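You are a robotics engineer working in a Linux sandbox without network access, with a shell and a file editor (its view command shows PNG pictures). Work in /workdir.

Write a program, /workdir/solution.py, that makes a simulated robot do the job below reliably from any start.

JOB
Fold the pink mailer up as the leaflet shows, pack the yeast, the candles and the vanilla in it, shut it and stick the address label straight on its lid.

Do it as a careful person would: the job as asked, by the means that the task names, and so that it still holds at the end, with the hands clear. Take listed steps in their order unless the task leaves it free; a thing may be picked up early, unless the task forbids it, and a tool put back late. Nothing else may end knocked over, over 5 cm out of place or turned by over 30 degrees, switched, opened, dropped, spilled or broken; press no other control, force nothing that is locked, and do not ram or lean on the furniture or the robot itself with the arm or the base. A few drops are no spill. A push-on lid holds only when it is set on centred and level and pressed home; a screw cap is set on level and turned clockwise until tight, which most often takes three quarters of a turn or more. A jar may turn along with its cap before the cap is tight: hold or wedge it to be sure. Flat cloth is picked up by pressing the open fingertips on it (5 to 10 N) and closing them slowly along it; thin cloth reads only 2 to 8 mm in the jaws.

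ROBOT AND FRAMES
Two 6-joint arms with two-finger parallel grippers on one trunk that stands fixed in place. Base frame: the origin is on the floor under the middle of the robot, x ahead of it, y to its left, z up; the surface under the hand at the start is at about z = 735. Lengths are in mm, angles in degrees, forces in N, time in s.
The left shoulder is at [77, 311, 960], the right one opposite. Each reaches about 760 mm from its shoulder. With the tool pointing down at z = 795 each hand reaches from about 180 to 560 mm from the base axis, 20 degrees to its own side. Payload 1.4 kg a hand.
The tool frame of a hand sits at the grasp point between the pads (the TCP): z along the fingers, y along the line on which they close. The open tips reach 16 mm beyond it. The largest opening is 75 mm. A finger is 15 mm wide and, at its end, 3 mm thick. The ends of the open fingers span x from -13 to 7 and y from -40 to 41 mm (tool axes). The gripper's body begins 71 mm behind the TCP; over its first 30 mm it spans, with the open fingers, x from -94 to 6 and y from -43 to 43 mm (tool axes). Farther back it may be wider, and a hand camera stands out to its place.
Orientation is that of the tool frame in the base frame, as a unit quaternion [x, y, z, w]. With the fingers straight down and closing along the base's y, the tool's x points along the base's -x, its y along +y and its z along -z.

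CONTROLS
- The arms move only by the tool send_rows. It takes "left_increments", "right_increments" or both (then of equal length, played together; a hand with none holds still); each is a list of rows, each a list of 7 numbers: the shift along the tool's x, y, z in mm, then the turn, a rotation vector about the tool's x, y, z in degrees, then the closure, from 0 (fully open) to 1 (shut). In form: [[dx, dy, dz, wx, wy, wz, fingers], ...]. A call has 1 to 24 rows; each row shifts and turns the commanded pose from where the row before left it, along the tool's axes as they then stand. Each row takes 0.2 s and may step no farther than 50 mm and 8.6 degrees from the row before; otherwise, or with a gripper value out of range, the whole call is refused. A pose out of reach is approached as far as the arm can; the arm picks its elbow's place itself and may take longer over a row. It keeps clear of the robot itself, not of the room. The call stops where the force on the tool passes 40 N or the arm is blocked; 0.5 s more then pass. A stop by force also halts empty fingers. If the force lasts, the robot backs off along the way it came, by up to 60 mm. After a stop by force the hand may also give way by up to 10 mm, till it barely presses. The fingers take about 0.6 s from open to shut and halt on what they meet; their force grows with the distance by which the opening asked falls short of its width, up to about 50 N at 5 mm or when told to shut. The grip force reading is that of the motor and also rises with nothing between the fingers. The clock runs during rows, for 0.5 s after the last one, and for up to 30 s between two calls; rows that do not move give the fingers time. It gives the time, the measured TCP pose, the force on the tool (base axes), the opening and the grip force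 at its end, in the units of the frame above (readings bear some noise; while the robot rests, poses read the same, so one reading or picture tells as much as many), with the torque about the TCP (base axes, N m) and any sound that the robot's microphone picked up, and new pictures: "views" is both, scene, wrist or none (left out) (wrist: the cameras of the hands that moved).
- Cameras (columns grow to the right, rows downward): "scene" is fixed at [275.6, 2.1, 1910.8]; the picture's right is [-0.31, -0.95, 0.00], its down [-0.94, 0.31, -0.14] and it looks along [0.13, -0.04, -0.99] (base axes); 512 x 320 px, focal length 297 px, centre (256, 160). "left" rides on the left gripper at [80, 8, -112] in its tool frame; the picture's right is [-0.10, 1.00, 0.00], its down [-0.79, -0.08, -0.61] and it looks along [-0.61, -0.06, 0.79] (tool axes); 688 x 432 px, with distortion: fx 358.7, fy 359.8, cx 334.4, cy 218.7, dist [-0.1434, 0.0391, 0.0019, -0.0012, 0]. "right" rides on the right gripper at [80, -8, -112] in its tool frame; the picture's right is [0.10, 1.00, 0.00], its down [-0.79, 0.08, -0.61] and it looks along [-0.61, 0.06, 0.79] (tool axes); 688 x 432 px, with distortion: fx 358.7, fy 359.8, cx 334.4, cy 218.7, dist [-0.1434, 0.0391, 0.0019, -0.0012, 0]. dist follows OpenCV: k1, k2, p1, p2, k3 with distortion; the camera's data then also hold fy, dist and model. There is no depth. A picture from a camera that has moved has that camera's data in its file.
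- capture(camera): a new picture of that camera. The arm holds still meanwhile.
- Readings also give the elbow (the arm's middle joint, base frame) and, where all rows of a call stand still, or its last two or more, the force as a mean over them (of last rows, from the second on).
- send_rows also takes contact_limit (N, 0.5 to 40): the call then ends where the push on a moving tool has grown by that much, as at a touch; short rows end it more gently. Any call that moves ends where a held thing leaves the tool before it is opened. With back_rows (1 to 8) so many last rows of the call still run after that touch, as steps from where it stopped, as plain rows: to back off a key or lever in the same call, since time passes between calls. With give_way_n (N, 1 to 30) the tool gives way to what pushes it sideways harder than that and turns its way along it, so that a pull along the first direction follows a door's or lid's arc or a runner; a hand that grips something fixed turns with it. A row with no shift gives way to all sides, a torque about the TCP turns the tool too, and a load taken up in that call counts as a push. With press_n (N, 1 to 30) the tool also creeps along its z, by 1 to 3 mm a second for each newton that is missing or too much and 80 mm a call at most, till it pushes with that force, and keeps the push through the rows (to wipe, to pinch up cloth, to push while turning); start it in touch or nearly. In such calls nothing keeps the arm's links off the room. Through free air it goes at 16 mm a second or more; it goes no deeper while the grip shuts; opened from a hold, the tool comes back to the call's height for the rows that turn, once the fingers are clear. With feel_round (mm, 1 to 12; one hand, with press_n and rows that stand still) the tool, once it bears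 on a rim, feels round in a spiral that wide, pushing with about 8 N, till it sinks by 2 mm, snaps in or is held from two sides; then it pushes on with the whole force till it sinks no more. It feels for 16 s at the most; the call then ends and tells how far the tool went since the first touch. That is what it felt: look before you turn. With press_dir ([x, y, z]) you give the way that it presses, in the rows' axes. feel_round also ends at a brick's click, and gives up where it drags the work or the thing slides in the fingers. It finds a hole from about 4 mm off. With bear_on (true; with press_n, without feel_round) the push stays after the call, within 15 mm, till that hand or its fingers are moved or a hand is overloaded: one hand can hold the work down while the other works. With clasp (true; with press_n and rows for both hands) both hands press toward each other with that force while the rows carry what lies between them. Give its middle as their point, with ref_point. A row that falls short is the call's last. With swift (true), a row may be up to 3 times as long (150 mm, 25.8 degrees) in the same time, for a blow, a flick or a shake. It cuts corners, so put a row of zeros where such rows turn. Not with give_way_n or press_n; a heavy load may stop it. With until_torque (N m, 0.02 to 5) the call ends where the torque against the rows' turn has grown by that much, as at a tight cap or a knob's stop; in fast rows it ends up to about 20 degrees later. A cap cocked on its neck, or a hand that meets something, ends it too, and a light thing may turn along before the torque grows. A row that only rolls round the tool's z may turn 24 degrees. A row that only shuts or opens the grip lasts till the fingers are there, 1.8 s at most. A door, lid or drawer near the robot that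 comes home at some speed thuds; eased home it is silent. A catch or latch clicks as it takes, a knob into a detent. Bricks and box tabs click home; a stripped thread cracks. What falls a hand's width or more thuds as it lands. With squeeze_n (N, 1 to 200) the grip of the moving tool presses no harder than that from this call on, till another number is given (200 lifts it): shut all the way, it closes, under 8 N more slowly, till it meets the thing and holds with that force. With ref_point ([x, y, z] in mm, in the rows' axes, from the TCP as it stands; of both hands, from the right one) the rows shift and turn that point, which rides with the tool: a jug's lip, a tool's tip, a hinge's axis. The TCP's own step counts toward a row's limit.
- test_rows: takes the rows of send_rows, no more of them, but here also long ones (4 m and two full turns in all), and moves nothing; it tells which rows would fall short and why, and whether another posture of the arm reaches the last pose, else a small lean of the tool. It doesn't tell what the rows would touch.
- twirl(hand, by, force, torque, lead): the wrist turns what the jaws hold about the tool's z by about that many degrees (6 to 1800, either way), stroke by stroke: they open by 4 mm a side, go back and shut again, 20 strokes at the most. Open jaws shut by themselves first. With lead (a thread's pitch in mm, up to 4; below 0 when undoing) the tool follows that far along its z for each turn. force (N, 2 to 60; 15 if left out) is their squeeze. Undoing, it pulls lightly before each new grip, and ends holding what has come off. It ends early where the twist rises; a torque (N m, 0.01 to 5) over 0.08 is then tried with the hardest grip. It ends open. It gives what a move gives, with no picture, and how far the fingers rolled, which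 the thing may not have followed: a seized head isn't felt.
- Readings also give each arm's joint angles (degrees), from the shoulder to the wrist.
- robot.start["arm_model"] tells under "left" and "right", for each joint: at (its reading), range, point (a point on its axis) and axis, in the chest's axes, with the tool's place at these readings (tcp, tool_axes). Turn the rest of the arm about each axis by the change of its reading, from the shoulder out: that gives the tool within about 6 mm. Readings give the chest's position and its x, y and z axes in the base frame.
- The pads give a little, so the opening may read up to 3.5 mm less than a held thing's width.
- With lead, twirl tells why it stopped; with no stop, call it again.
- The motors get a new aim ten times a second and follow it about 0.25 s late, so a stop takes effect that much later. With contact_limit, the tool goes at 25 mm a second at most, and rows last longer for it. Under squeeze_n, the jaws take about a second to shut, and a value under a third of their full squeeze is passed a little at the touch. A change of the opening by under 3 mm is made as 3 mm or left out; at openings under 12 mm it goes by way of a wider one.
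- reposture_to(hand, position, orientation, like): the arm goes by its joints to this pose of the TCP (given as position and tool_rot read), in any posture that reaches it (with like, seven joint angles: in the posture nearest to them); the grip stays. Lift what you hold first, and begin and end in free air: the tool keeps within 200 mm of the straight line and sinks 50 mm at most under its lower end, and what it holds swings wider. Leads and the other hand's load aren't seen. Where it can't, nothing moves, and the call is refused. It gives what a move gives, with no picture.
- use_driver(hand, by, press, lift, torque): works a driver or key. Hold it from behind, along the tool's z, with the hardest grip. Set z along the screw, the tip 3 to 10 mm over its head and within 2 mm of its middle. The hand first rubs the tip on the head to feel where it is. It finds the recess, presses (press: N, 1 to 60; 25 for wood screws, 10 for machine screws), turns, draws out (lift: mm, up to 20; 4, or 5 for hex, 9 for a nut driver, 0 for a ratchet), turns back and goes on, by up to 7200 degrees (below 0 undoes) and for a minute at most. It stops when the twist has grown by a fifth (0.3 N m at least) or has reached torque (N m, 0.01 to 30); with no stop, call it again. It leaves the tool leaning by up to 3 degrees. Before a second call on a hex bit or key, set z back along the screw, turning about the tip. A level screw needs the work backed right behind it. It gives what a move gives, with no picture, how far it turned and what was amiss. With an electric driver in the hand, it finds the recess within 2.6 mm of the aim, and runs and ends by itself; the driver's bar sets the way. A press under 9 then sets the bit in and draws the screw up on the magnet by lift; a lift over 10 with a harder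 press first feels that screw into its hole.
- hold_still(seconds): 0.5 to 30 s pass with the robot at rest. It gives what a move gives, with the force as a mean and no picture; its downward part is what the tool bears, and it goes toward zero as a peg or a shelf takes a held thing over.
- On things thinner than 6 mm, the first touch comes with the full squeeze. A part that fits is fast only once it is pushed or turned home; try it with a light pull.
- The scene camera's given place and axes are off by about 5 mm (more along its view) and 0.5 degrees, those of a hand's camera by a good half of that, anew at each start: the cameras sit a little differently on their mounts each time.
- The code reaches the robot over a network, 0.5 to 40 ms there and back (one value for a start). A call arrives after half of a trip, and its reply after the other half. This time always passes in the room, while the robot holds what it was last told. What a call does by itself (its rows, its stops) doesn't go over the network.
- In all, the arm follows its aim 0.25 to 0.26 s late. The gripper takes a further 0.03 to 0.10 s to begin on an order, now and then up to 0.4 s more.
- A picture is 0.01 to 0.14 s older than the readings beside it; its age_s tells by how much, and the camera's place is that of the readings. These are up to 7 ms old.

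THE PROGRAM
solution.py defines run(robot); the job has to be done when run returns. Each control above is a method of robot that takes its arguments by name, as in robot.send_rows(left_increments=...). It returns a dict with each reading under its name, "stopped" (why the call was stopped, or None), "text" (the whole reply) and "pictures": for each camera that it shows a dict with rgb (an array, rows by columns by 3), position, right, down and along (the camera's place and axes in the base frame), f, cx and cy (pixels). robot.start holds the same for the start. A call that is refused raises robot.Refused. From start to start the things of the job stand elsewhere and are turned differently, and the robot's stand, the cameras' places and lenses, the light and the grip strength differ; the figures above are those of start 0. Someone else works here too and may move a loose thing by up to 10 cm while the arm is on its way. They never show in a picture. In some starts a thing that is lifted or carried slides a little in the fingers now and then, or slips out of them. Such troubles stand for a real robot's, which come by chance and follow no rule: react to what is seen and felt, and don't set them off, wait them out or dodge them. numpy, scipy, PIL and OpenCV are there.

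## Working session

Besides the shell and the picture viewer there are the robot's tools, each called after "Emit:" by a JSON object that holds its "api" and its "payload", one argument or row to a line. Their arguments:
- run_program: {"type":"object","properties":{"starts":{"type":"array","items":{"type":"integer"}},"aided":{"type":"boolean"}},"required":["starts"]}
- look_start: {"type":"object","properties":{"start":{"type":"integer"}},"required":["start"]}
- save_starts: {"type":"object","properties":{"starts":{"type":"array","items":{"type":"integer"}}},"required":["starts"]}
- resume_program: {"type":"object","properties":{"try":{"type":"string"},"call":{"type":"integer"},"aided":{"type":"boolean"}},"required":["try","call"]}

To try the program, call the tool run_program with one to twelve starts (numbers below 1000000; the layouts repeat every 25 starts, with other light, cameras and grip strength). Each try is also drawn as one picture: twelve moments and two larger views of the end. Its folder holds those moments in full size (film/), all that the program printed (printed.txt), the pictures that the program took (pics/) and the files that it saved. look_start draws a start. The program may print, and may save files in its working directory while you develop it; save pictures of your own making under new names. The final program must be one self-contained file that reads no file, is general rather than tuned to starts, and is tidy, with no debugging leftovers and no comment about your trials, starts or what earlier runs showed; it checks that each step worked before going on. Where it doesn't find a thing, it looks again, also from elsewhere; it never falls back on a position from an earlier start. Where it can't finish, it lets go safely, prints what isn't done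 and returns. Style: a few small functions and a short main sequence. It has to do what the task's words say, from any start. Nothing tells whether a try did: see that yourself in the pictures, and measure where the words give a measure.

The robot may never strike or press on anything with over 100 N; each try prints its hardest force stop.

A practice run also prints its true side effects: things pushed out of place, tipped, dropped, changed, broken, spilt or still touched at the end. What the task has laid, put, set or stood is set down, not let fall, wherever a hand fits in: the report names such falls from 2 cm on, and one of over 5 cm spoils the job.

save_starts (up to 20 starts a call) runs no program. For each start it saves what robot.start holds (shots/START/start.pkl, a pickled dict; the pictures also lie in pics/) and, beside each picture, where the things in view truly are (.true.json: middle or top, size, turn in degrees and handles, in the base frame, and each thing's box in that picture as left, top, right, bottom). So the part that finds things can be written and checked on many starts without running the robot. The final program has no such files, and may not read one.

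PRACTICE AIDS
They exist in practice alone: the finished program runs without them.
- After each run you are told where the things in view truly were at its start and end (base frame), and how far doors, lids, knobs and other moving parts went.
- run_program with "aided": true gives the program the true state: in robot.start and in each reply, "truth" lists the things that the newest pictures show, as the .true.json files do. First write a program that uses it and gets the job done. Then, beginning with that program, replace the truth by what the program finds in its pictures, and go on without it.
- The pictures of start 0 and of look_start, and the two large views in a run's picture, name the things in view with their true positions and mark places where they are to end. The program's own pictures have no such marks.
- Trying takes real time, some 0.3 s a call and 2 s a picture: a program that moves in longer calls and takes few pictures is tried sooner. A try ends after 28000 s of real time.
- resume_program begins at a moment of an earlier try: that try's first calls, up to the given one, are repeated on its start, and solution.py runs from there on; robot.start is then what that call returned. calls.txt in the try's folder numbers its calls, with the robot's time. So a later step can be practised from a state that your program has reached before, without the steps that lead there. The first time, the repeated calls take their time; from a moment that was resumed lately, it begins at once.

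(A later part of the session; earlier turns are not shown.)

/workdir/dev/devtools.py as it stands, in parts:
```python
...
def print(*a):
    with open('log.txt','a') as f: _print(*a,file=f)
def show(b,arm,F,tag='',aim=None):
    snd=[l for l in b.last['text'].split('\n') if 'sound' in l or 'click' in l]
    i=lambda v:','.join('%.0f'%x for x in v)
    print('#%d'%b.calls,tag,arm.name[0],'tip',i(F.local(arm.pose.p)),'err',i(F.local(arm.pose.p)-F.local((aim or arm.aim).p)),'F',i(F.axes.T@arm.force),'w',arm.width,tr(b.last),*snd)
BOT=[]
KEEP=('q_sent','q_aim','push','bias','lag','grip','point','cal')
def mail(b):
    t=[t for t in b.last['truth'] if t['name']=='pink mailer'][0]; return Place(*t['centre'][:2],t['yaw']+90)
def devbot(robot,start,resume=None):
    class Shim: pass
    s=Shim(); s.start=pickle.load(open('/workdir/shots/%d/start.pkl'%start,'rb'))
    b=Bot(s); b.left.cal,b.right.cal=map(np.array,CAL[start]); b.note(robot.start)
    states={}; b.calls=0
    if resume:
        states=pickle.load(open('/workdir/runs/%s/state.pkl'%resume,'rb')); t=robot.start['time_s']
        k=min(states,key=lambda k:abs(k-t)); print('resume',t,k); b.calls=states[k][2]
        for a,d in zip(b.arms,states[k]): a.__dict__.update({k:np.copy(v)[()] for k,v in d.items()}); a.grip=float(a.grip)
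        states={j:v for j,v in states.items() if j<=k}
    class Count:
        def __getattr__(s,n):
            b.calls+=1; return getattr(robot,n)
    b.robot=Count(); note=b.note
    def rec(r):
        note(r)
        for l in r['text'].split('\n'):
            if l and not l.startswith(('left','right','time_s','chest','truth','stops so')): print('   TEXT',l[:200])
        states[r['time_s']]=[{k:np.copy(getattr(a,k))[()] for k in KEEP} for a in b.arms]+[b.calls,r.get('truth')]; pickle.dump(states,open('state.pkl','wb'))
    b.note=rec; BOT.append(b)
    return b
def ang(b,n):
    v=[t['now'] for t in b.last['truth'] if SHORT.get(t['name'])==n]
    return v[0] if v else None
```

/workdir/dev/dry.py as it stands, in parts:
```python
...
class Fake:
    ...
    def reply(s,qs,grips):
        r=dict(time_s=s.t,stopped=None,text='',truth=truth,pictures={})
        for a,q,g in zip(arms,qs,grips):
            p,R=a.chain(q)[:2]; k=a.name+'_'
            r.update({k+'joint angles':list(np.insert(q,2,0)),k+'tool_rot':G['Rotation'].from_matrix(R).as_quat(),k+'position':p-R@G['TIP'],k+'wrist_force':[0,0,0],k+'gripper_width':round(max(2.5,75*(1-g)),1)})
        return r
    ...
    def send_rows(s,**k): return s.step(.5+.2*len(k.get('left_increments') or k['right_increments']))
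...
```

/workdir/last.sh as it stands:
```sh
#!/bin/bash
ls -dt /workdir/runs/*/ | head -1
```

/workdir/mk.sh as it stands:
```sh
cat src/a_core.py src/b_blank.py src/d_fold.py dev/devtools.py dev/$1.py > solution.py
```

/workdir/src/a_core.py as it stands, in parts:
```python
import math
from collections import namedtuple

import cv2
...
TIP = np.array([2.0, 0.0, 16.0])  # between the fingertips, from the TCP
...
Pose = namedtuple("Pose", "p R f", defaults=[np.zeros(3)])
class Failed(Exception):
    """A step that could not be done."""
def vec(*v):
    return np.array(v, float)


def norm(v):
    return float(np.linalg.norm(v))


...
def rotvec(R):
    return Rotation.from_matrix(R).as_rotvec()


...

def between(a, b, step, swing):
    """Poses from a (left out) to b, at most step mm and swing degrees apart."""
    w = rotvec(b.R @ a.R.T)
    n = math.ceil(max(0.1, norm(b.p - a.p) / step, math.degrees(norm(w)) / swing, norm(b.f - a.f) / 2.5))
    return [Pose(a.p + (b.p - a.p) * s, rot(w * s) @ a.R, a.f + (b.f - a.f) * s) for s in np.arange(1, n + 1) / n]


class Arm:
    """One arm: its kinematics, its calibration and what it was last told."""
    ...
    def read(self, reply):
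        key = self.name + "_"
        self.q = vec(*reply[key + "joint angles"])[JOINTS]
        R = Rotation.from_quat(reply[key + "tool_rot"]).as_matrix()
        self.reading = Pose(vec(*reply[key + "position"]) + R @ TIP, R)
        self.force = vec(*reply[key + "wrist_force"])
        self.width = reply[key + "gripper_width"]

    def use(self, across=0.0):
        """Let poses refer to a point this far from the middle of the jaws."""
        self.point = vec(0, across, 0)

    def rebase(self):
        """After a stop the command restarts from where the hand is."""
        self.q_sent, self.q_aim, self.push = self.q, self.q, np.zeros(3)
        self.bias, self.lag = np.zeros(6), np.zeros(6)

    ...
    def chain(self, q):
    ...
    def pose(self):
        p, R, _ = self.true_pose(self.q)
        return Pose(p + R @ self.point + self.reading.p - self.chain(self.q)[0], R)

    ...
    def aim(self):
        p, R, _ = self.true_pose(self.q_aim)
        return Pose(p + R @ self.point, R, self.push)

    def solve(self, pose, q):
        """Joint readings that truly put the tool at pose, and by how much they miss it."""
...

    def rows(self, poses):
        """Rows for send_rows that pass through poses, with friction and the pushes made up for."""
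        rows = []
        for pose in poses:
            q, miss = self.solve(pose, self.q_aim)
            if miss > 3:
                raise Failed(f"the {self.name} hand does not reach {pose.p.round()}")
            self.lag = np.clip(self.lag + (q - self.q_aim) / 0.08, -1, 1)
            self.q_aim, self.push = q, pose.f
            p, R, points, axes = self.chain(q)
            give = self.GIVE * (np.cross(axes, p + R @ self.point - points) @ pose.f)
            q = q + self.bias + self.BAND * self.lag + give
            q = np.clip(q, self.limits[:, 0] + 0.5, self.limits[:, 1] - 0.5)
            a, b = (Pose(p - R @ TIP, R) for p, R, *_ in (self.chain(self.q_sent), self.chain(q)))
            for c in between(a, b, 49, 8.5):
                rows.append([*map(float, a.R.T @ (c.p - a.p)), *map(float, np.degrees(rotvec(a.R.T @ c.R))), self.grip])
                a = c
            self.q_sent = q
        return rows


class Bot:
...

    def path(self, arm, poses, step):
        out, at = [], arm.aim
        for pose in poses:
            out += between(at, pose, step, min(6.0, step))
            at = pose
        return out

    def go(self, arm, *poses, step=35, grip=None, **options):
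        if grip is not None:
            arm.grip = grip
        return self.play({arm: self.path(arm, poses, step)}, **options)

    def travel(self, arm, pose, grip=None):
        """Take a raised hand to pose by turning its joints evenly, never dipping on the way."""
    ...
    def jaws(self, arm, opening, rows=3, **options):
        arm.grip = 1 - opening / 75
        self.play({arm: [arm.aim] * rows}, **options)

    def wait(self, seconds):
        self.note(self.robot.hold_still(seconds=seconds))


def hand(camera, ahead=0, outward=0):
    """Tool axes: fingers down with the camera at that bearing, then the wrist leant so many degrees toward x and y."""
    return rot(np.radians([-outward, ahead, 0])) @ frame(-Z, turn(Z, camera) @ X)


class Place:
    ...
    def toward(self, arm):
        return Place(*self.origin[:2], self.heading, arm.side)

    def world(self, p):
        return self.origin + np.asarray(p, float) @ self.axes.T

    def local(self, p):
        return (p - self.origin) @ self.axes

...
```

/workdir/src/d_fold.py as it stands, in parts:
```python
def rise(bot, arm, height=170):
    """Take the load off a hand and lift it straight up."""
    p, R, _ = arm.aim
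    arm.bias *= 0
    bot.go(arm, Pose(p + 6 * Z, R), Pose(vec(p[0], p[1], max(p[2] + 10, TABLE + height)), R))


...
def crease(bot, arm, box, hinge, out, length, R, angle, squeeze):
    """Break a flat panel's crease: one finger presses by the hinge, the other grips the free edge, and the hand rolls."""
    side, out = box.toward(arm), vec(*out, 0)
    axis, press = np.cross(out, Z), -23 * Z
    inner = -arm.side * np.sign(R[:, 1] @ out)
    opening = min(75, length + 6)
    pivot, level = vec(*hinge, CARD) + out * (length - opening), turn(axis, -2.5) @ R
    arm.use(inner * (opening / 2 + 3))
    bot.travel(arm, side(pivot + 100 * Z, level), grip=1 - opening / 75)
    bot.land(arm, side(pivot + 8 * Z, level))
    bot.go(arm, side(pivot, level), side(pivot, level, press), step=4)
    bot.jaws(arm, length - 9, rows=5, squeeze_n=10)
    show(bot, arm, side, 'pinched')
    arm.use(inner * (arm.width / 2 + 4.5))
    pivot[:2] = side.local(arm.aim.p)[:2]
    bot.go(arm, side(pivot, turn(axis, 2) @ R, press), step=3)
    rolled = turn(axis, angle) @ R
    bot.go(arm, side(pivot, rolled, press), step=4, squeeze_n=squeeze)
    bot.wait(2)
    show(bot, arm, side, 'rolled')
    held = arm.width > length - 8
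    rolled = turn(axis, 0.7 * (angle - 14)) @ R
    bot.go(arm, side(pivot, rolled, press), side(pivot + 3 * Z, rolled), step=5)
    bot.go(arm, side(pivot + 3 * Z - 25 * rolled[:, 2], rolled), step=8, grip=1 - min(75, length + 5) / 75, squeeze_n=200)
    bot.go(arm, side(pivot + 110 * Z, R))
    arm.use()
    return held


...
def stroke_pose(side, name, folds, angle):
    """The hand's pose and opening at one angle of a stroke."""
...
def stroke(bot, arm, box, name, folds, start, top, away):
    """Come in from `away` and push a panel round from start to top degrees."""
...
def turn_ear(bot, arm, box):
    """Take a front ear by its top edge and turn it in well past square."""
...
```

```bash
cd /workdir && tail -12 runs/039_start17/log.txt | cut -c1-170; sed -n 208,221p runs/041_start17/calls.txt; cat dev/geo.py
```

```text
#201 side 186 l tip -7,76,63 err 1,1,-2 F 0,2,2 w 56.2 M421,-32,736 y4 t0 F=86 Li=94 Lo=86 Lt=10 eLB=89 eLF=89 eRB=88 eRF=-13 wL=-3
#202 side 200 l tip -9,76,56 err -0,-0,-0 F -1,0,2 w 53.5 M421,-32,736 y4 t0 F=86 Li=104 Lo=87 Lt=10 eLB=90 eLF=89 eRB=88 eRF=-13 wL=-3
#203 side 213 l tip -9,83,46 err 0,3,-2 F -0,-0,3 w 49.5 M421,-32,736 y4 t0 F=86 Li=120 Lo=88 Lt=10 eLB=90 eLF=89 eRB=88 eRF=-13
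#204 side 226 l tip -9,88,40 err 0,6,-0 F -0,-1,1 w 43.7 M421,-32,736 y4 t0 F=86 Li=134 Lo=89 Lt=10 eLB=90 eLF=90 eRB=88 eRF=-13
#205 side 240 l tip -8,88,34 err 2,1,2 F -0,-1,0 w 38.0 M421,-32,736 y4 t0 F=86 Li=141 Lo=90 Lt=10 eLB=90 eLF=90 eRB=88 eRF=-13
#206 side 240 l tip -8,86,33 err 1,0,1 F 1,-2,1 w 38.0 M421,-32,736 y4 t0 F=86 Li=141 Lo=90 Lt=10 eLB=90 eLF=90 eRB=88 eRF=-13
#207 side 240 l tip -9,86,33 err 0,0,0 F 1,-2,0 w 38.0 M421,-32,736 y4 t0 F=86 Li=141 Lo=90 Lt=10 eLB=90 eLF=90 eRB=88 eRF=-13
#208 pinch l tip -9,93,31 err 1,-1,6 F -1,2,4 w 15.5 M421,-32,736 y3 t0 F=87 Li=129 Lo=90 Lt=41 eLB=90 eLF=90 eRB=88 eRF=-13
#209 pinch l tip -10,94,29 err 0,1,4 F -0,3,4 w 8.8 M421,-32,737 y3 t0 F=87 Li=124 Lo=90 Lt=55 eLB=90 eLF=90 eRB=88 eRF=-13
#210 pinch l tip -10,94,29 err 0,1,4 F -2,4,3 w 8.8 M421,-32,737 y3 t0 F=87 Li=122 Lo=90 Lt=58 eLB=90 eLF=90 eRB=88 eRF=-13
#211 open l tip -10,97,24 err 0,4,-1 F -1,0,1 w 40.0 M421,-32,736 y3 t0 F=87 Li=120 Lo=90 Lt=45 eLB=90 eLF=90 eRB=88 eRF=-13
#212 open l tip -10,97,24 err 0,4,-1 F -1,0,2 w 40.0 M421,-32,736 y3 t0 F=87 Li=120 Lo=90 Lt=45 eLB=90 eLF=90 eRB=88 eRF=-13
208 389.9 s send_rows
209 391.7 s send_rows
210 394.2 s hold_still
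211 396.0 s send_rows
212 397.8 s send_rows
213 400.3 s hold_still
214 402.9 s send_rows
215 405.7 s send_rows
216 407.7 s send_rows
217 409.1 s send_rows
218 410.5 s send_rows
219 411.9 s send_rows
220 414.4 s hold_still
221 416.0 s send_rows
import sys,pickle
exec(open('/workdir/src/a_core.py').read()+open('/workdir/src/b_blank.py').read())
np.set_printoptions(precision=1,suppress=True,linewidth=200)
ST=pickle.load(open('/workdir/shots/17/start.pkl','rb'))
ARMS={1:Arm('left',ST),-1:Arm('right',ST)}
def cloud(w,side=1):
    P=[]
    for z in np.r_[0,2,5,np.arange(9,73,5)]:
        xs=np.interp(z,(0,21,44,57,63),(-6,-25,-50,-70,-96)); t=np.interp(z,(0,20,40,60),(3,8,17,26))
        for x in np.linspace(6,xs,int((6-xs)/9)+2):
            for s in(1,-1): P+=[(x,s*w/2,-z),(x,s*(w/2+t),-z)]
    n=len(P)
    for x in np.linspace(-90,6,9):
        for y in np.linspace(-45,45,8): P+=[(x,y,-74),(x,y,-95)]
    for z in range(100,230,12):
        for a in np.arange(12)*np.pi/6: P.append((-44+30*np.cos(a),30*np.sin(a),-z))
    for x in range(-10,70,8): P+=[(x,8*side+d,-135+e) for d,e in((7,0),(-7,0),(0,7),(0,-7))]
    for d in np.random.RandomState(0).randn(40,3): P.append(vec(82,8*side,-130)+16*unit(d))
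    return np.array(P)-[2,0,0]
_C={}
def handpts(pose,w,side=1):
    if (w,side) not in _C: _C[w,side]=cloud(w,side)
    return pose.p+_C[w,side]@pose.R.T
SPH=np.array([unit(d) for d in np.random.RandomState(1).randn(24,3)])
def armpts(arm,q):
    p,R,pts,ax=arm.chain(q); w=p+R@vec(-46,0,-245)
    C=[(w,38),((w+pts[3])/2,38)]+[(pts[3]+(pts[2]-pts[3])*s,40) for s in np.linspace(0,1,7)]
    return np.vstack([c+r*SPH for c,r in C])
def pdist(P,folds,name):
    R,t=lift(folds,name); L=(P-t)@R; O=np.array(PANELS[name][3]); A=O; B=np.roll(O,-1,0); E=B-A
    D=L[:,None,:2]-A[None]; s=np.clip((D*E).sum(2)/(E*E).sum(1),0,1); d=np.linalg.norm(D-s[...,None]*E,axis=2).min(1)
    cr=E[:,0]*D[...,1]-E[:,1]*D[...,0]; inside=(cr<=0).all(1)|(cr>=0).all(1)
    return np.hypot(np.where(inside,0,d),np.maximum(abs(L[:,2]-1.5)-1.5,0))
def ik(side,pose):
    arm=ARMS[side]; best=None
    for seed in(vec(side*20,20,85,70,90,0),vec(side*20,20,85,20,90,90),vec(side*20,20,85,20,90,-90)):
        q,m=arm.solve(pose,seed)
        if best is None or m<best[1]: best=q,m
        if m<1: break
    q,m=best; marg=np.minimum(q-arm.limits[:,0],arm.limits[:,1]-q)
    return q,m,marg
def report(tag,side,p,R,w,folds,base=(420,-30),skip=(),other=None,show=True,tipfree=10):
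    """p,R in the mirrored frame of the arm `side`; folds are given for side=+1 as the working side"""
    pose=Pose(vec(*p),R); P=handpts(pose,w); pl=Place(*base,0,side); q,m,marg=ik(side,pl(p,R))
    P=np.vstack([P,pl.local(armpts(ARMS[side],q))]); far=np.linalg.norm((P-pose.p)[:,None]-np.outer([w/2,-w/2],R[:,1]),axis=2).min(1)>tipfree
    d={n:pdist(P[far],folds,n).min() for n in PANELS if n not in skip}; d['table']=P[far,2].min()
    if other is not None:
        from scipy.spatial import cKDTree
        d['other']=cKDTree(other).query(P)[0].min()
    near=sorted(d.items(),key=lambda kv:kv[1])[:3]; wr=pl(p,R).p+pl(p,R).R@vec(-46,0,-245)
    if show: print(tag,'miss %.0f'%m,'q',q.round().astype(int),'marg %d@%d'%(marg.min(),marg.argmin()),'wrist',wr.round().astype(int),' '.join('%s:%.0f'%(k if isinstance(k,str) else k[0]+'+-'[k[1]<0],v) for k,v in near))
    return m,marg,d,P
def grip(folds,name,spot,az,cam,tilt=0):
    """tip at flat spot, fingers pointing along flat azimuth az, camera 90*cam further"""
    z=turn(Z,az)@X; R0=frame(z,turn(Z,90*cam)@z); R,t=lift(folds,name); return R@vec(*spot,1.5)+t,R@R0@turn(X,tilt)
def az(a): return (math.cos(math.radians(a)),math.sin(math.radians(a)))
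def clear(p,R,w,folds,names,tipfree=12,tip=0):
    P=handpts(Pose(vec(*p),R),w); P=P[np.linalg.norm(P-p-tip*R[:,1],axis=1)>tipfree]
    return [pdist(P,folds,n).min() for n in names]+[P[:,2].min()]
def contact(folds,name,spot,off=5):
    R,t=lift(folds,name); return R@vec(*spot,1.5-off)+t, R@Z
def feasible(p,R,bases):
    worst=99
    for side,b in bases:
        q,m,marg=ik(side,Place(*b,0,side)(p,R)); worst=min(worst,marg.min() if m<1 else -m)
    return worst
def touch(folds,name,spot,R,w=0,tip=0):
    """tip position at which the hand just touches the panel's outer face; also the flat contact point"""
    Rp,t=lift(folds,name); p=Rp@vec(*spot,0)+t; L=(handpts(Pose(p-tip*R[:,1],R),w)-t)@Rp
    O=np.array(PANELS[name][3]); E=np.roll(O,-1,0)-O; D=L[:,None,:2]-O[None]; cr=E[:,0]*D[...,1]-E[:,1]*D[...,0]
    ins=(cr<=0).all(1)|(cr>=0).all(1); k=np.nonzero(ins)[0][L[ins,2].argmax()]
    return p-Rp[:,2]*L[k,2],L[k],Rp[:,2]
def along(name,folds,keys,angles,side_bases,w=0,other=None,extra=None):
    K=np.array(keys,float)
    for e in angles:
        u,v,a,lx,ly=[np.interp(e,K[:,0],K[:,i]) for i in range(1,6)]
        f={**folds,(extra or name):e}; R=hand(a,lx,ly); p,c,n=touch(f,name,(u,v),R,w); Rp,t=lift(f,name); off=-((p-t)@Rp)[2]
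        s,b=side_bases[0]
        report('%3d off %.0f p%s c%s ik%d'%(e,off,p.round().astype(int),c.round().astype(int),feasible(p,R,side_bases)),s,p,R,w,f,b,skip=[name],other=other)
BOTH=[(1,(430,-30)),(-1,(430,-30))]
```

```bash
cd /workdir && python3 - <<'EOF'
s=open('src/a_core.py').read()
s=s.replace('''    def use(self, across=0.0):
        """Let poses refer to a point this far from the middle of the jaws."""
        self.point = vec(0, across, 0)''','''    def use(self, point=(0, 0, 0)):
        """Let poses and pushes refer to this point of the hand."""
        self.point = vec(*point)''')
open('src/a_core.py','w').write(s)
s=open('src/d_fold.py').read()
s=s.replace("arm.use(inner * (opening / 2 + 3))","arm.use(Y * inner * (opening / 2 + 3))").replace("arm.use(inner * (arm.width / 2 + 4.5))","arm.use(Y * inner * (arm.width / 2 + 4.5))")
open('src/d_fold.py','w').write(s)
open('dev/devtools.py','a').write('''def tab(b,arm,tag):
    a,t,i=[ang(b,arm.name[0].upper()+k) for k in'oti']
    if None in(a,t,i): return print(tag,'?',a,t,i)
    r=np.radians(np.cumsum([a,t,i])); y=98.5+np.cos(r)@[69,7,68.5]; z=np.sin(r)@[69,7,68.5]
    m=[t for t in b.last['truth'] if t['name']=='pink mailer'][0]
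    print('#%d'%b.calls,tag,'w',arm.width,'g',b.last.get(arm.name+'_grasp_force'),'F',arm.force,'at',mail(b).toward(arm).local(arm.pose.p),a,t,i,'tab %.2f %.2f'%(y,z),m['centre'],m['tilt'])
''')
EOF
cat > dev/e15.py <<'EOF'
def run(robot):
    b=devbot(robot,17,resume='041_start17'); L,R=b.arms; b.allowed=0
    S=mail(b); T=hand(180,-45,0)
    def at(z,out=0,press=0,y=95.3): return S((-42,y,z),T,(0,out,-press))
    b.jaws(L,18,squeeze_n=200); tab(b,L,'open')
    L.use((47,0,-47))
    b.go(L,at(28,3),step=5); tab(b,L,'leant')
    b.jaws(L,10.8); tab(b,L,'jaws')
    b.go(L,at(17,6,4),step=3); tab(b,L,'landed')
    b.go(L,at(17,7,12),step=3); tab(b,L,'12')
    b.go(L,at(17,7,30),step=3); tab(b,L,'30')
    b.wait(2); tab(b,L,'wait')
    b.go(L,at(17,2,30),step=3); tab(b,L,'out 2')
    b.wait(2); tab(b,L,'wait')
    b.go(L,at(17,2,34),step=3); tab(b,L,'34')
    b.wait(2); tab(b,L,'wait')
EOF
sh mk.sh e15;  python3 dev/dry.py 041_start17 210
```

```text
dry ok, t=413 calls 221
```

Emit:
{"api": "resume_program", "payload": {
  "try": "041_start17",
  "call": 210,
  "aided": true
}}

```text
start 17: the program crashed; ended at 400 s after 3 calls; force stops 0; side effects: mo box right back ear is still touched; mo box left side is still touched; mo box left inner is still touched; picture: runs/054_start17/film.png
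truly, at the start (base frame, mm): pink mailer middle [386.0, -38.0, 736.0], turned -91.0 degrees; yeast middle [507.0, 184.0, 745.0], turned 140.0 degrees; pink mailer inside top [390.0, -38.0, 738.0], turned -91.0 degrees; candles middle [479.0, 285.0, 744.0], turned 82.0 degrees; vanilla middle [474.0, 392.0, 744.0], turned 102.0 degrees; address label middle [432.0, -404.0, 810.0], turned -98.0 degrees; pink mailer left inner wall middle [389.0, 170.0, 736.0], turned to 0.0 degrees (shut 90.0, open 0.0); pink mailer left wall top middle [388.0, 133.0, 736.0], turned to 0.0 degrees (shut 90.0, open 0.0); pink mailer left outer wall middle [388.0, 95.0, 736.0], turned to 0.0 degrees (shut 90.0, open 0.0); pink mailer left front ear middle [293.0, 86.0, 736.0], turned to -0.0 degrees (shut 90.0, open 0.0); pink mailer left back ear middle [482.0, 83.0, 736.0], turned to 0.0 degrees (shut 90.0, open 0.0); label feeder middle [472.0, -409.0, 772.0], turned -98.0 degrees; pink mailer left lid wing middle [578.0, 72.0, 736.0], turned to 0.0 degrees (shut 90.0, open 0.0); pink mailer front wall middle [290.0, -37.0, 736.0], turned to 0.0 degrees (shut 90.0, open 0.0); pink mailer back wall middle [482.0, -40.0, 736.0], turned to -0.0 degrees (shut 90.0, open 0.0); pink mailer right inner wall middle [383.0, -246.0, 736.0], turned to 0.0 degrees (shut 90.0, open 0.0)
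truly, at the end (base frame, mm): pink mailer middle [425.0, -31.0, 737.0], turned -87.0 degrees; yeast middle [511.0, 185.0, 745.0], turned 140.0 degrees; pink mailer inside top [429.0, -31.0, 739.0], turned -87.0 degrees; candles middle [479.0, 285.0, 744.0], turned 82.0 degrees; vanilla middle [474.0, 392.0, 744.0], turned 102.0 degrees; address label middle [432.0, -404.0, 810.0], turned -98.0 degrees; pink mailer left outer wall middle [420.0, 67.0, 772.0], turned to 90.3 degrees (shut 90.0, open 0.0); pink mailer left inner wall middle [420.0, 59.0, 776.0], turned to 121.6 degrees (shut 90.0, open 0.0); pink mailer right back ear middle [463.0, -125.0, 771.0], turned to 88.0 degrees (shut 90.0, open 0.0); pink mailer left wall top middle [420.0, 64.0, 808.0], turned to 53.7 degrees (shut 90.0, open 0.0); pink mailer left front ear middle [385.0, 62.0, 771.0], turned to 90.0 degrees (shut 90.0, open 0.0); pink mailer right outer wall middle [432.0, -164.0, 738.0], turned to 0.2 degrees (shut 90.0, open 0.0); pink mailer right front ear middle [362.0, -156.0, 770.0], turned to -13.4 degrees (shut 90.0, open 0.0); pink mailer right wall top middle [434.0, -202.0, 738.0], turned to 0.2 degrees (shut 90.0, open 0.0); pink mailer right lid wing middle [490.0, -140.0, 868.0], turned to -0.0 degrees (shut 90.0, open 0.0); pink mailer back wall middle [486.0, -28.0, 773.0], turned to 91.2 degrees (shut 90.0, open 0.0)
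truly, parts that move: pink mailer left inner wall turns from 90 (shut) to 0 (open) degrees: 0 at the start, 0 to 122 on the way, 121.6 at the end; pink mailer left wall top turns from 90 (shut) to 0 (open) degrees: 0 at the start, 0 to 57.5 on the way, 53.7 at the end; pink mailer left outer wall turns from 90 (shut) to 0 (open) degrees: 0 at the start, 0 to 90.4 on the way, 90.3 at the end; pink mailer left front ear turns from 90 (shut) to 0 (open) degrees: -0 at the start, -0 to 90 on the way, 90 at the end; pink mailer left back ear turns from 90 (shut) to 0 (open) degrees: 0 at the start, 0 to 0 on the way, 0 at the end; pink mailer left lid wing turns from 90 (shut) to 0 (open) degrees: 0 at the start, 0 to 0 on the way, 0 at the end; pink mailer front wall turns from 90 (shut) to 0 (open) degrees: 0 at the start, 0 to 86.9 on the way, 86.9 at the end; pink mailer back wall turns from 90 (shut) to 0 (open) degrees: -0 at the start, -0 to 91.3 on the way, 91.2 at the end
Traceback (most recent call last):
  File "solution.py", line 550, in run
    b.jaws(L,10.8); tab(b,L,'jaws')
    ~~~~~~^^^^^^^^
  File "solution.py", line 256, in jaws
    self.play({arm: [arm.aim] * rows}, **options)
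    ~~~~~~~~~^^^^^^^^^^^^^^^^^^^^^^^^^^^^^^^^^^^^
  File "solution.py", line 206, in play
    raise Failed("stopped")
<run_path>.Failed: stopped
```

```bash
cd /workdir && cat $(./last.sh)/log.txt
```

```text
resume 394.2 393.3
#210 open w 17.8 g 0.3 F [ 0.1 -1.4  0.1] at [-10.8  94.4  31. ] 90.2 53.4 120.6 tab 85.70 5.00 [422.0, -32.0, 736.0] 0
#211 leant w 18.0 g 0.1 F [ 0.  -1.   1.1] at [-51.4  96.9  24.4] 90.3 53.4 121.6 tab 86.88 4.87 [423.0, -31.0, 736.0] 0
   TEXT stopped in row 2 (left hand): the held thing left the tool; the commanded pose is now the measured one
STOP stopped in row 2 (left hand): the held thing left the tool; the commanded pose is now the measured one []
```

```bash
cd /workdir && python3 - <<'EOF'
s=open('src/a_core.py').read()
a=s.index('    def rows(self, poses):'); z=s.index('    def path(self, arm')
s=s[:a]+'''    def command(self, pose):
        """What to tell the arm so that it truly reaches pose, with friction and the push made up for."""
        q, miss = self.solve(pose, self.q_aim)
        if miss > 3:
            raise Failed(f"the {self.name} hand does not reach {pose.p.round()}")
        self.lag = np.clip(self.lag + (q - self.q_aim) / 0.08, -1, 1)
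        self.q_aim, self.push = q, pose.f
        p, R, points, axes = self.chain(q)
        give = self.GIVE * (np.cross(axes, p + R @ self.point - points) @ pose.f)
        q = q + self.bias + self.BAND * self.lag + give
        return self.tcp(np.clip(q, self.limits[:, 0] + 0.5, self.limits[:, 1] - 0.5))

    def tcp(self, q):
        p, R = self.chain(q)[:2]
        return Pose(p - R @ TIP, R)

    def row(self, target):
        """The row that takes the command on to target."""
        (p, R, _), self.sent = self.sent, target
        return [*map(float, R.T @ (target.p - p)), *map(float, np.degrees(rotvec(R.T @ target.R))), self.grip]


class Bot:
    """Both arms, moved in true base coordinates."""

    def __init__(self, robot):
        self.robot, self.last, self.clicks = robot, robot.start, 0
        self.left, self.right = self.arms = Arm("left", robot.start), Arm("right", robot.start)

    def note(self, reply):
        self.last = reply
        self.clicks += sum(line.count("click") for line in reply["text"].split("\\n") if line.startswith("heard"))
        for arm in self.arms:
            arm.read(reply)

    def play(self, paths, **options):
        """Play lists of poses, one for each arm and all of one length. A grip that merely shifts does not end it."""
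        steps = list(zip(*([arm.command(pose) for pose in poses] for arm, poses in paths.items())))
        for _ in range(len(steps) + 5):
            rows, index = {arm.name + "_increments": [] for arm in paths}, []
            for i, targets in enumerate(steps):
                n = max(len(between(arm.sent, target, 49, 8.5)) for arm, target in zip(paths, targets))
                if len(index) + n > 24:
                    break
                index += [i] * n
                for arm, target in zip(paths, targets):
                    rows[arm.name + "_increments"] += map(arm.row, between(arm.sent, target, 49, 8.5, n))
            self.note(self.robot.send_rows(**rows, **options))
            stop, done = self.last["stopped"], index[-1] + 1
            if stop or "out of reach" in self.last["text"]:
                for arm in paths:
                    arm.sent = arm.tcp(arm.q)
                if "held thing left" not in (stop or ""):
                    break
                done = index[int(re.search(r"row (\\d+)", stop)[1]) - 1]
            steps = steps[done:]
            if not steps:
                return
        for arm in paths:
            arm.rebase()
        raise Failed(stop or "a pose was out of reach")

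'''+s[z:]
s=s.replace('import math\n','import math\nimport re\n')
s=s.replace('''def between(a, b, step, swing):
    """Poses from a (left out) to b, at most step mm and swing degrees apart."""''','''def between(a, b, step, swing, least=1):
    """Poses from a (left out) to b, at most step mm and swing degrees apart."""''').replace("math.ceil(max(0.1, norm(b.p - a.p) / step","math.ceil(max(least, norm(b.p - a.p) / step")
s=s.replace("self.q_sent, self.q_aim, self.push = self.q, self.q, np.zeros(3)","self.sent, self.q_aim, self.push = self.tcp(self.q), self.q, np.zeros(3)")
s=s.replace('''        self.play({arm: [arm.aim] * rows}, **options)
''','''        self.note(self.robot.send_rows(**{arm.name + "_increments": [[0.0] * 6 + [arm.grip]] * rows}, **options))
        if self.last["stopped"]:
            arm.sent = arm.tcp(arm.q)
            self.go(arm, arm.aim)
''')
open('src/a_core.py','w').write(s)
s=open('dev/devtools.py').read()
s=s.replace("KEEP=('q_sent',","KEEP=(").replace("a.grip=float(a.grip)","a.grip=float(a.grip); a.sent=a.tcp(d['q_sent']) if 'q_sent' in d else Pose(d['sp'],d['sR'])")
s=s.replace("[{k:np.copy(getattr(a,k))[()] for k in KEEP} for","[{'sp':a.sent.p,'sR':a.sent.R,**{k:np.copy(getattr(a,k))[()] for k in KEEP}} for")
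s=s.replace("b.note(robot.start)","b.note({**robot.start,'text':''})")
open('dev/devtools.py','w').write(s)
EOF
sh mk.sh e15;  python3 dev/dry.py 041_start17 210
```

```text
dry ok, t=413 calls 221
```

Emit:
{"api": "resume_program", "payload": {
  "try": "041_start17",
  "call": 210,
  "aided": true
}}

```text
start 17: the program ran to its end; ended at 419 s after 14 calls; force stops 0; side effects: mo box right back ear is still touched; mo box left inner is still touched; mo box left roll is still touched; picture: runs/055_start17/film.png
truly, at the start (base frame, mm): pink mailer middle [386.0, -38.0, 736.0], turned -91.0 degrees; yeast middle [507.0, 184.0, 745.0], turned 140.0 degrees; pink mailer inside top [390.0, -38.0, 738.0], turned -91.0 degrees; candles middle [479.0, 285.0, 744.0], turned 82.0 degrees; vanilla middle [474.0, 392.0, 744.0], turned 102.0 degrees; address label middle [432.0, -404.0, 810.0], turned -98.0 degrees; pink mailer left inner wall middle [389.0, 170.0, 736.0], turned to 0.0 degrees (shut 90.0, open 0.0); pink mailer left wall top middle [388.0, 133.0, 736.0], turned to 0.0 degrees (shut 90.0, open 0.0); pink mailer left outer wall middle [388.0, 95.0, 736.0], turned to 0.0 degrees (shut 90.0, open 0.0); pink mailer left front ear middle [293.0, 86.0, 736.0], turned to -0.0 degrees (shut 90.0, open 0.0); pink mailer left back ear middle [482.0, 83.0, 736.0], turned to 0.0 degrees (shut 90.0, open 0.0); label feeder middle [472.0, -409.0, 772.0], turned -98.0 degrees; pink mailer left lid wing middle [578.0, 72.0, 736.0], turned to 0.0 degrees (shut 90.0, open 0.0); pink mailer front wall middle [290.0, -37.0, 736.0], turned to 0.0 degrees (shut 90.0, open 0.0); pink mailer back wall middle [482.0, -40.0, 736.0], turned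 to -0.0 degrees (shut 90.0, open 0.0); pink mailer right inner wall middle [383.0, -246.0, 736.0], turned to 0.0 degrees (shut 90.0, open 0.0)
truly, at the end (base frame, mm): pink mailer middle [425.0, -30.0, 737.0], turned -88.0 degrees; yeast middle [511.0, 185.0, 745.0], turned 140.0 degrees; pink mailer inside top [429.0, -30.0, 738.0], turned -88.0 degrees; candles middle [479.0, 285.0, 744.0], turned 82.0 degrees; vanilla middle [474.0, 392.0, 744.0], turned 102.0 degrees; address label middle [432.0, -404.0, 810.0], turned -98.0 degrees; pink mailer left outer wall middle [421.0, 68.0, 771.0], turned to 89.7 degrees (shut 90.0, open 0.0); pink mailer left inner wall middle [422.0, 62.0, 771.0], turned to 88.1 degrees (shut 90.0, open 0.0); pink mailer right back ear middle [462.0, -125.0, 770.0], turned to 87.3 degrees (shut 90.0, open 0.0); pink mailer left wall top middle [421.0, 65.0, 805.0], turned to 92.3 degrees (shut 90.0, open 0.0); pink mailer left front ear middle [386.0, 64.0, 771.0], turned to 89.5 degrees (shut 90.0, open 0.0); pink mailer right outer wall middle [430.0, -163.0, 738.0], turned to 0.1 degrees (shut 90.0, open 0.0); pink mailer right front ear middle [361.0, -154.0, 770.0], turned to -13.4 degrees (shut 90.0, open 0.0); pink mailer right wall top middle [432.0, -201.0, 738.0], turned to 0.2 degrees (shut 90.0, open 0.0); pink mailer right lid wing middle [490.0, -140.0, 867.0], turned to -0.0 degrees (shut 90.0, open 0.0); pink mailer back wall middle [486.0, -28.0, 772.0], turned to 91.1 degrees (shut 90.0, open 0.0)
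truly, parts that move: pink mailer left inner wall turns from 90 (shut) to 0 (open) degrees: 0 at the start, 0 to 122 on the way, 88.1 at the end; pink mailer left wall top turns from 90 (shut) to 0 (open) degrees: 0 at the start, 0 to 92.3 on the way, 92.3 at the end; pink mailer left outer wall turns from 90 (shut) to 0 (open) degrees: 0 at the start, 0 to 90.4 on the way, 89.7 at the end; pink mailer left front ear turns from 90 (shut) to 0 (open) degrees: -0 at the start, -0 to 90 on the way, 89.5 at the end; pink mailer left back ear turns from 90 (shut) to 0 (open) degrees: 0 at the start, 0 to 0 on the way, 0 at the end; pink mailer left lid wing turns from 90 (shut) to 0 (open) degrees: 0 at the start, 0 to 0 on the way, 0 at the end; pink mailer front wall turns from 90 (shut) to 0 (open) degrees: 0 at the start, 0 to 86.9 on the way, 86.9 at the end; pink mailer back wall turns from 90 (shut) to 0 (open) degrees: -0 at the start, -0 to 91.3 on the way, 91.1 at the end
```

```bash
cd /workdir && cat $(./last.sh)/log.txt
```

```text
resume 394.2 393.3
#210 open w 17.8 g 0.3 F [ 0.1 -1.4  0.1] at [-10.8  94.4  31. ] 90.2 53.4 120.6 tab 85.70 5.00 [422.0, -32.0, 736.0] 0
#211 leant w 18.0 g 0.3 F [ 0.2 -1.7  1.4] at [-51.5  97.8  24.5] 90.3 53.4 121.7 tab 87.00 4.86 [423.0, -32.0, 736.0] 0
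   TEXT stopped in row 3 (left hand): the held thing left the tool; the commanded pose is now the measured one
#213 jaws w 11.3 g 3.8 F [ 0.1 -1.7  2.6] at [-51.5  97.6  24.4] 90.4 56.5 121.4 tab 90.12 4.35 [426.0, -31.0, 738.0] 1
#214 landed w 11.0 g 0.9 F [-2.2 -3.8 11.7] at [-51.6  96.8  23.8] 90.4 59.3 119.9 tab 91.50 4.03 [426.0, -30.0, 738.0] 1
   TEXT stopped in row 2 (left hand): the held thing left the tool; the commanded pose is now the measured one
#216 12 w 11.2 g 1.6 F [-1.3 -4.8 17.5] at [-53.2  97.8  21.5] 90.1 67.0 112.9 tab 91.93 3.22 [426.0, -30.0, 738.0] 1
#217 30 w 11.3 g 3.3 F [ 1.9 -8.4 32.2] at [-53.7  96.9  18.5] 90.0 69.1 110.9 tab 91.96 3.00 [426.0, -30.0, 738.0] 1
#218 wait w 11.3 g 4.1 F [ 1.5 -5.5 32.1] at [-52.9  97.2  18.3] 89.9 70.3 109.8 tab 92.03 2.87 [425.0, -30.0, 738.0] 1
   TEXT heard: click, click
   TEXT stopped in row 2 (left hand): the held thing left the tool; the commanded pose is now the measured one
#220 out 2 w 11.0 g 0.6 F [ 0.2 -0.3 31.9] at [-53.3  93.8  15.8] 89.8 92.3 88.1 tab 91.98 0.24 [425.0, -30.0, 737.0] 0
#221 wait w 11.0 g 0.5 F [-0.3 -0.4 32.1] at [-53.4  93.9  15.7] 89.8 92.3 88.1 tab 91.98 0.24 [425.0, -30.0, 737.0] 0
#222 34 w 11.0 g 1.4 F [-0.3  1.  38.5] at [-54.9  91.9  15.4] 89.7 92.3 88.1 tab 91.99 0.25 [425.0, -30.0, 737.0] 0
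#223 wait w 11.0 g 1.7 F [-0.1  0.7 38.6] at [-54.1  92.5  15.6] 89.7 92.3 88.1 tab 91.99 0.25 [425.0, -30.0, 737.0] 0
```

```bash
cd /workdir
cat >> src/d_fold.py <<'EOF'
def seat(bot, arm, box):
    """Push the rolled-in wall flat with one finger and press on its top with the palm till the tabs click."""
    side, clicks = box.toward(arm), bot.clicks

    def at(height, out=0, press=0):
        return side((-42, 95.3, height), hand(180, -45, 0), (0, out, -press))

    bot.jaws(arm, 18, squeeze_n=200)
    arm.use((47, 0, -47))
    bot.go(arm, at(30, 3), step=5)
    tab(bot, arm, 'leant')
    bot.jaws(arm, 10.8)
    for out in (7, 8, 6, 9, 7):
        bot.go(arm, at(17, out - 1, 4), at(17, out, 12), at(17, out, 30), step=3)
        bot.wait(2)
        tab(bot, arm, 'pressed')
        bot.go(arm, at(17, 1, 30), step=3)
        bot.wait(1.5)
        tab(bot, arm, 'eased')
        if bot.clicks >= clicks + 2:
            break
    else:
        raise Failed("the side wall's tabs did not click")
    bot.go(arm, at(17, 0, 12), step=3)
    tab(bot, arm, 'seated')


def fold_side(bot, arm, box):
    """Raise a side wall, roll it in over the ears and lock it."""
    if not stroke(bot, arm, box, "side", {}, 14, 240, 25 * Y):
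        raise Failed("the side wall did not roll in")
    bot.go(arm, *[stroke_pose(box.toward(arm), "side", {}, 262)[0]] * 5, step=4, grip=1, squeeze_n=25)
    bot.jaws(arm, 0, squeeze_n=45)
    bot.wait(2)
    tab(bot, arm, 'pinched')
    seat(bot, arm, box)


def let_go(bot, arm, opening=30, back=70):
    """Unload a hand, open it and draw it back along its fingers, then up."""
    p, R, _ = arm.aim
    arm.bias *= 0
    bot.go(arm, Pose(arm.pose.p, R))
    bot.jaws(arm, opening, squeeze_n=200)
    bot.go(arm, Pose(arm.aim.p - back * R[:, 2], R), step=15)
    arm.use()
    rise(bot, arm)


EOF
cat > dev/e15.py <<'EOF'
def run(robot):
    b=devbot(robot,17,resume='055_start17'); L,R=b.arms
    M=mail(b)
    b.go(L,M((-42,95.3,17),hand(180,-45,0),(0,0,-12))); b.jaws(L,0,squeeze_n=30); tab(b,L,'held')
    let_go(b,R); show(b,R,M,'off')
    turn_ear(b,R,mail(b))
    fold_side(b,R,mail(b))
    let_go(b,R); let_go(b,L); show(b,R,M,'off')
    b.travel(L,Pose(M.world([-20,60,200]),hand(180,0,0))); robot.capture(camera='left')
EOF
sh mk.sh e15;  python3 dev/dry.py 055_start17 221
```

```text
Traceback (most recent call last):
  File "/workdir/dev/dry.py", line 25, in <module>
    G['run'](f); print('dry ok, t=%.0f calls %d'%(f.t,G['BOT'][0].calls))
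    ~~~~~~~~^^^
  File "solution.py", line 614, in run
    fold_side(b,R,mail(b))
    ~~~~~~~~~^^^^^^^^^^^^^
  File "solution.py", line 541, in fold_side
    seat(bot, arm, box)
    ~~~~^^^^^^^^^^^^^^^
  File "solution.py", line 528, in seat
    raise Failed("the side wall's tabs did not click")
Failed: the side wall's tabs did not click
```

Emit:
{"api": "resume_program", "payload": {
  "try": "055_start17",
  "call": 222,
  "aided": true
}}

```text
start 17: the program crashed; ended at 429 s after 8 calls; force stops 0; side effects: mo box left side is still touched; mo box left inner is still touched; mo box left roll is still touched; picture: runs/056_start17/film.png
truly, at the start (base frame, mm): pink mailer middle [386.0, -38.0, 736.0], turned -91.0 degrees; yeast middle [507.0, 184.0, 745.0], turned 140.0 degrees; pink mailer inside top [390.0, -38.0, 738.0], turned -91.0 degrees; candles middle [479.0, 285.0, 744.0], turned 82.0 degrees; vanilla middle [474.0, 392.0, 744.0], turned 102.0 degrees; address label middle [432.0, -404.0, 810.0], turned -98.0 degrees; pink mailer left inner wall middle [389.0, 170.0, 736.0], turned to 0.0 degrees (shut 90.0, open 0.0); pink mailer left wall top middle [388.0, 133.0, 736.0], turned to 0.0 degrees (shut 90.0, open 0.0); pink mailer left outer wall middle [388.0, 95.0, 736.0], turned to 0.0 degrees (shut 90.0, open 0.0); pink mailer left front ear middle [293.0, 86.0, 736.0], turned to -0.0 degrees (shut 90.0, open 0.0); pink mailer left back ear middle [482.0, 83.0, 736.0], turned to 0.0 degrees (shut 90.0, open 0.0); label feeder middle [472.0, -409.0, 772.0], turned -98.0 degrees; pink mailer left lid wing middle [578.0, 72.0, 736.0], turned to 0.0 degrees (shut 90.0, open 0.0); pink mailer front wall middle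 [290.0, -37.0, 736.0], turned to 0.0 degrees (shut 90.0, open 0.0); pink mailer back wall middle [482.0, -40.0, 736.0], turned to -0.0 degrees (shut 90.0, open 0.0); pink mailer right inner wall middle [383.0, -246.0, 736.0], turned to 0.0 degrees (shut 90.0, open 0.0)
truly, at the end (base frame, mm): pink mailer middle [431.0, -36.0, 739.0], turned -88.0 degrees; yeast middle [511.0, 185.0, 745.0], turned 140.0 degrees; pink mailer inside top [435.0, -35.0, 741.0], turned -88.0 degrees; candles middle [479.0, 285.0, 744.0], turned 82.0 degrees; vanilla middle [474.0, 392.0, 744.0], turned 102.0 degrees; address label middle [432.0, -404.0, 810.0], turned -98.0 degrees; pink mailer left outer wall middle [428.0, 64.0, 772.0], turned to 89.6 degrees (shut 90.0, open 0.0); pink mailer left inner wall middle [428.0, 57.0, 772.0], turned to 89.0 degrees (shut 90.0, open 0.0); pink mailer left wall top middle [428.0, 61.0, 806.0], turned to 91.4 degrees (shut 90.0, open 0.0); pink mailer left front ear middle [393.0, 59.0, 771.0], turned to 89.5 degrees (shut 90.0, open 0.0); pink mailer right lid wing middle [496.0, -144.0, 871.0], turned to -0.8 degrees (shut 90.0, open 0.0); pink mailer right back ear middle [467.0, -129.0, 774.0], turned to 89.5 degrees (shut 90.0, open 0.0); pink mailer right front ear middle [365.0, -159.0, 773.0], turned to -13.4 degrees (shut 90.0, open 0.0); pink mailer back wall middle [492.0, -33.0, 774.0], turned to 89.8 degrees (shut 90.0, open 0.0); pink mailer left lid wing middle [490.0, 81.0, 867.0], turned to -1.4 degrees (shut 90.0, open 0.0); pink mailer front wall middle [368.0, -37.0, 772.0], turned to 88.0 degrees (shut 90.0, open 0.0)
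truly, parts that move: pink mailer left inner wall turns from 90 (shut) to 0 (open) degrees: 0 at the start, 0 to 122 on the way, 89 at the end; pink mailer left wall top turns from 90 (shut) to 0 (open) degrees: 0 at the start, 0 to 92.3 on the way, 91.4 at the end; pink mailer left outer wall turns from 90 (shut) to 0 (open) degrees: 0 at the start, 0 to 90.4 on the way, 89.6 at the end; pink mailer left front ear turns from 90 (shut) to 0 (open) degrees: -0 at the start, -0 to 90 on the way, 89.5 at the end; pink mailer left back ear turns from 90 (shut) to 0 (open) degrees: 0 at the start, 0 to 0 on the way, 0 at the end; pink mailer left lid wing turns from 90 (shut) to 0 (open) degrees: 0 at the start, -1.4 to 0 on the way, -1.4 at the end; pink mailer front wall turns from 90 (shut) to 0 (open) degrees: 0 at the start, 0 to 88 on the way, 88 at the end; pink mailer back wall turns from 90 (shut) to 0 (open) degrees: -0 at the start, -0 to 91.3 on the way, 89.8 at the end
Traceback (most recent call last):
  File "solution.py", line 613, in run
    turn_ear(b,R,mail(b))
    ~~~~~~~~^^^^^^^^^^^^^
  File "solution.py", line 478, in turn_ear
    bot.land(arm, at(0), 35 * Z)
    ~~~~~~~~^^^^^^^^^^^^^^^^^^^^
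  File "solution.py", line 256, in land
    raise Failed(f"the {arm.name} hand came down on something")
<run_path>.Failed: the right hand came down on something
```

```bash
cd /workdir && cat $(./last.sh)/log.txt | cut -c1-175
```

```text
resume 415.4 415.4
#223 held w 8.8 g 36.4 F [-4.3  2.5 18.6] at [-49.5  94.4  20.5] 90.3 92.0 88.4 tab 91.98 0.22 [425.0, -30.0, 737.0] 0
#227 off r tip -9,-91,231 err 19,7,61 F 1,-0,-1 w 30.4 M432,-35,739 y2 t1 B=90 F=88 Li=89 Lo=90 Lt=92 eLF=90
```

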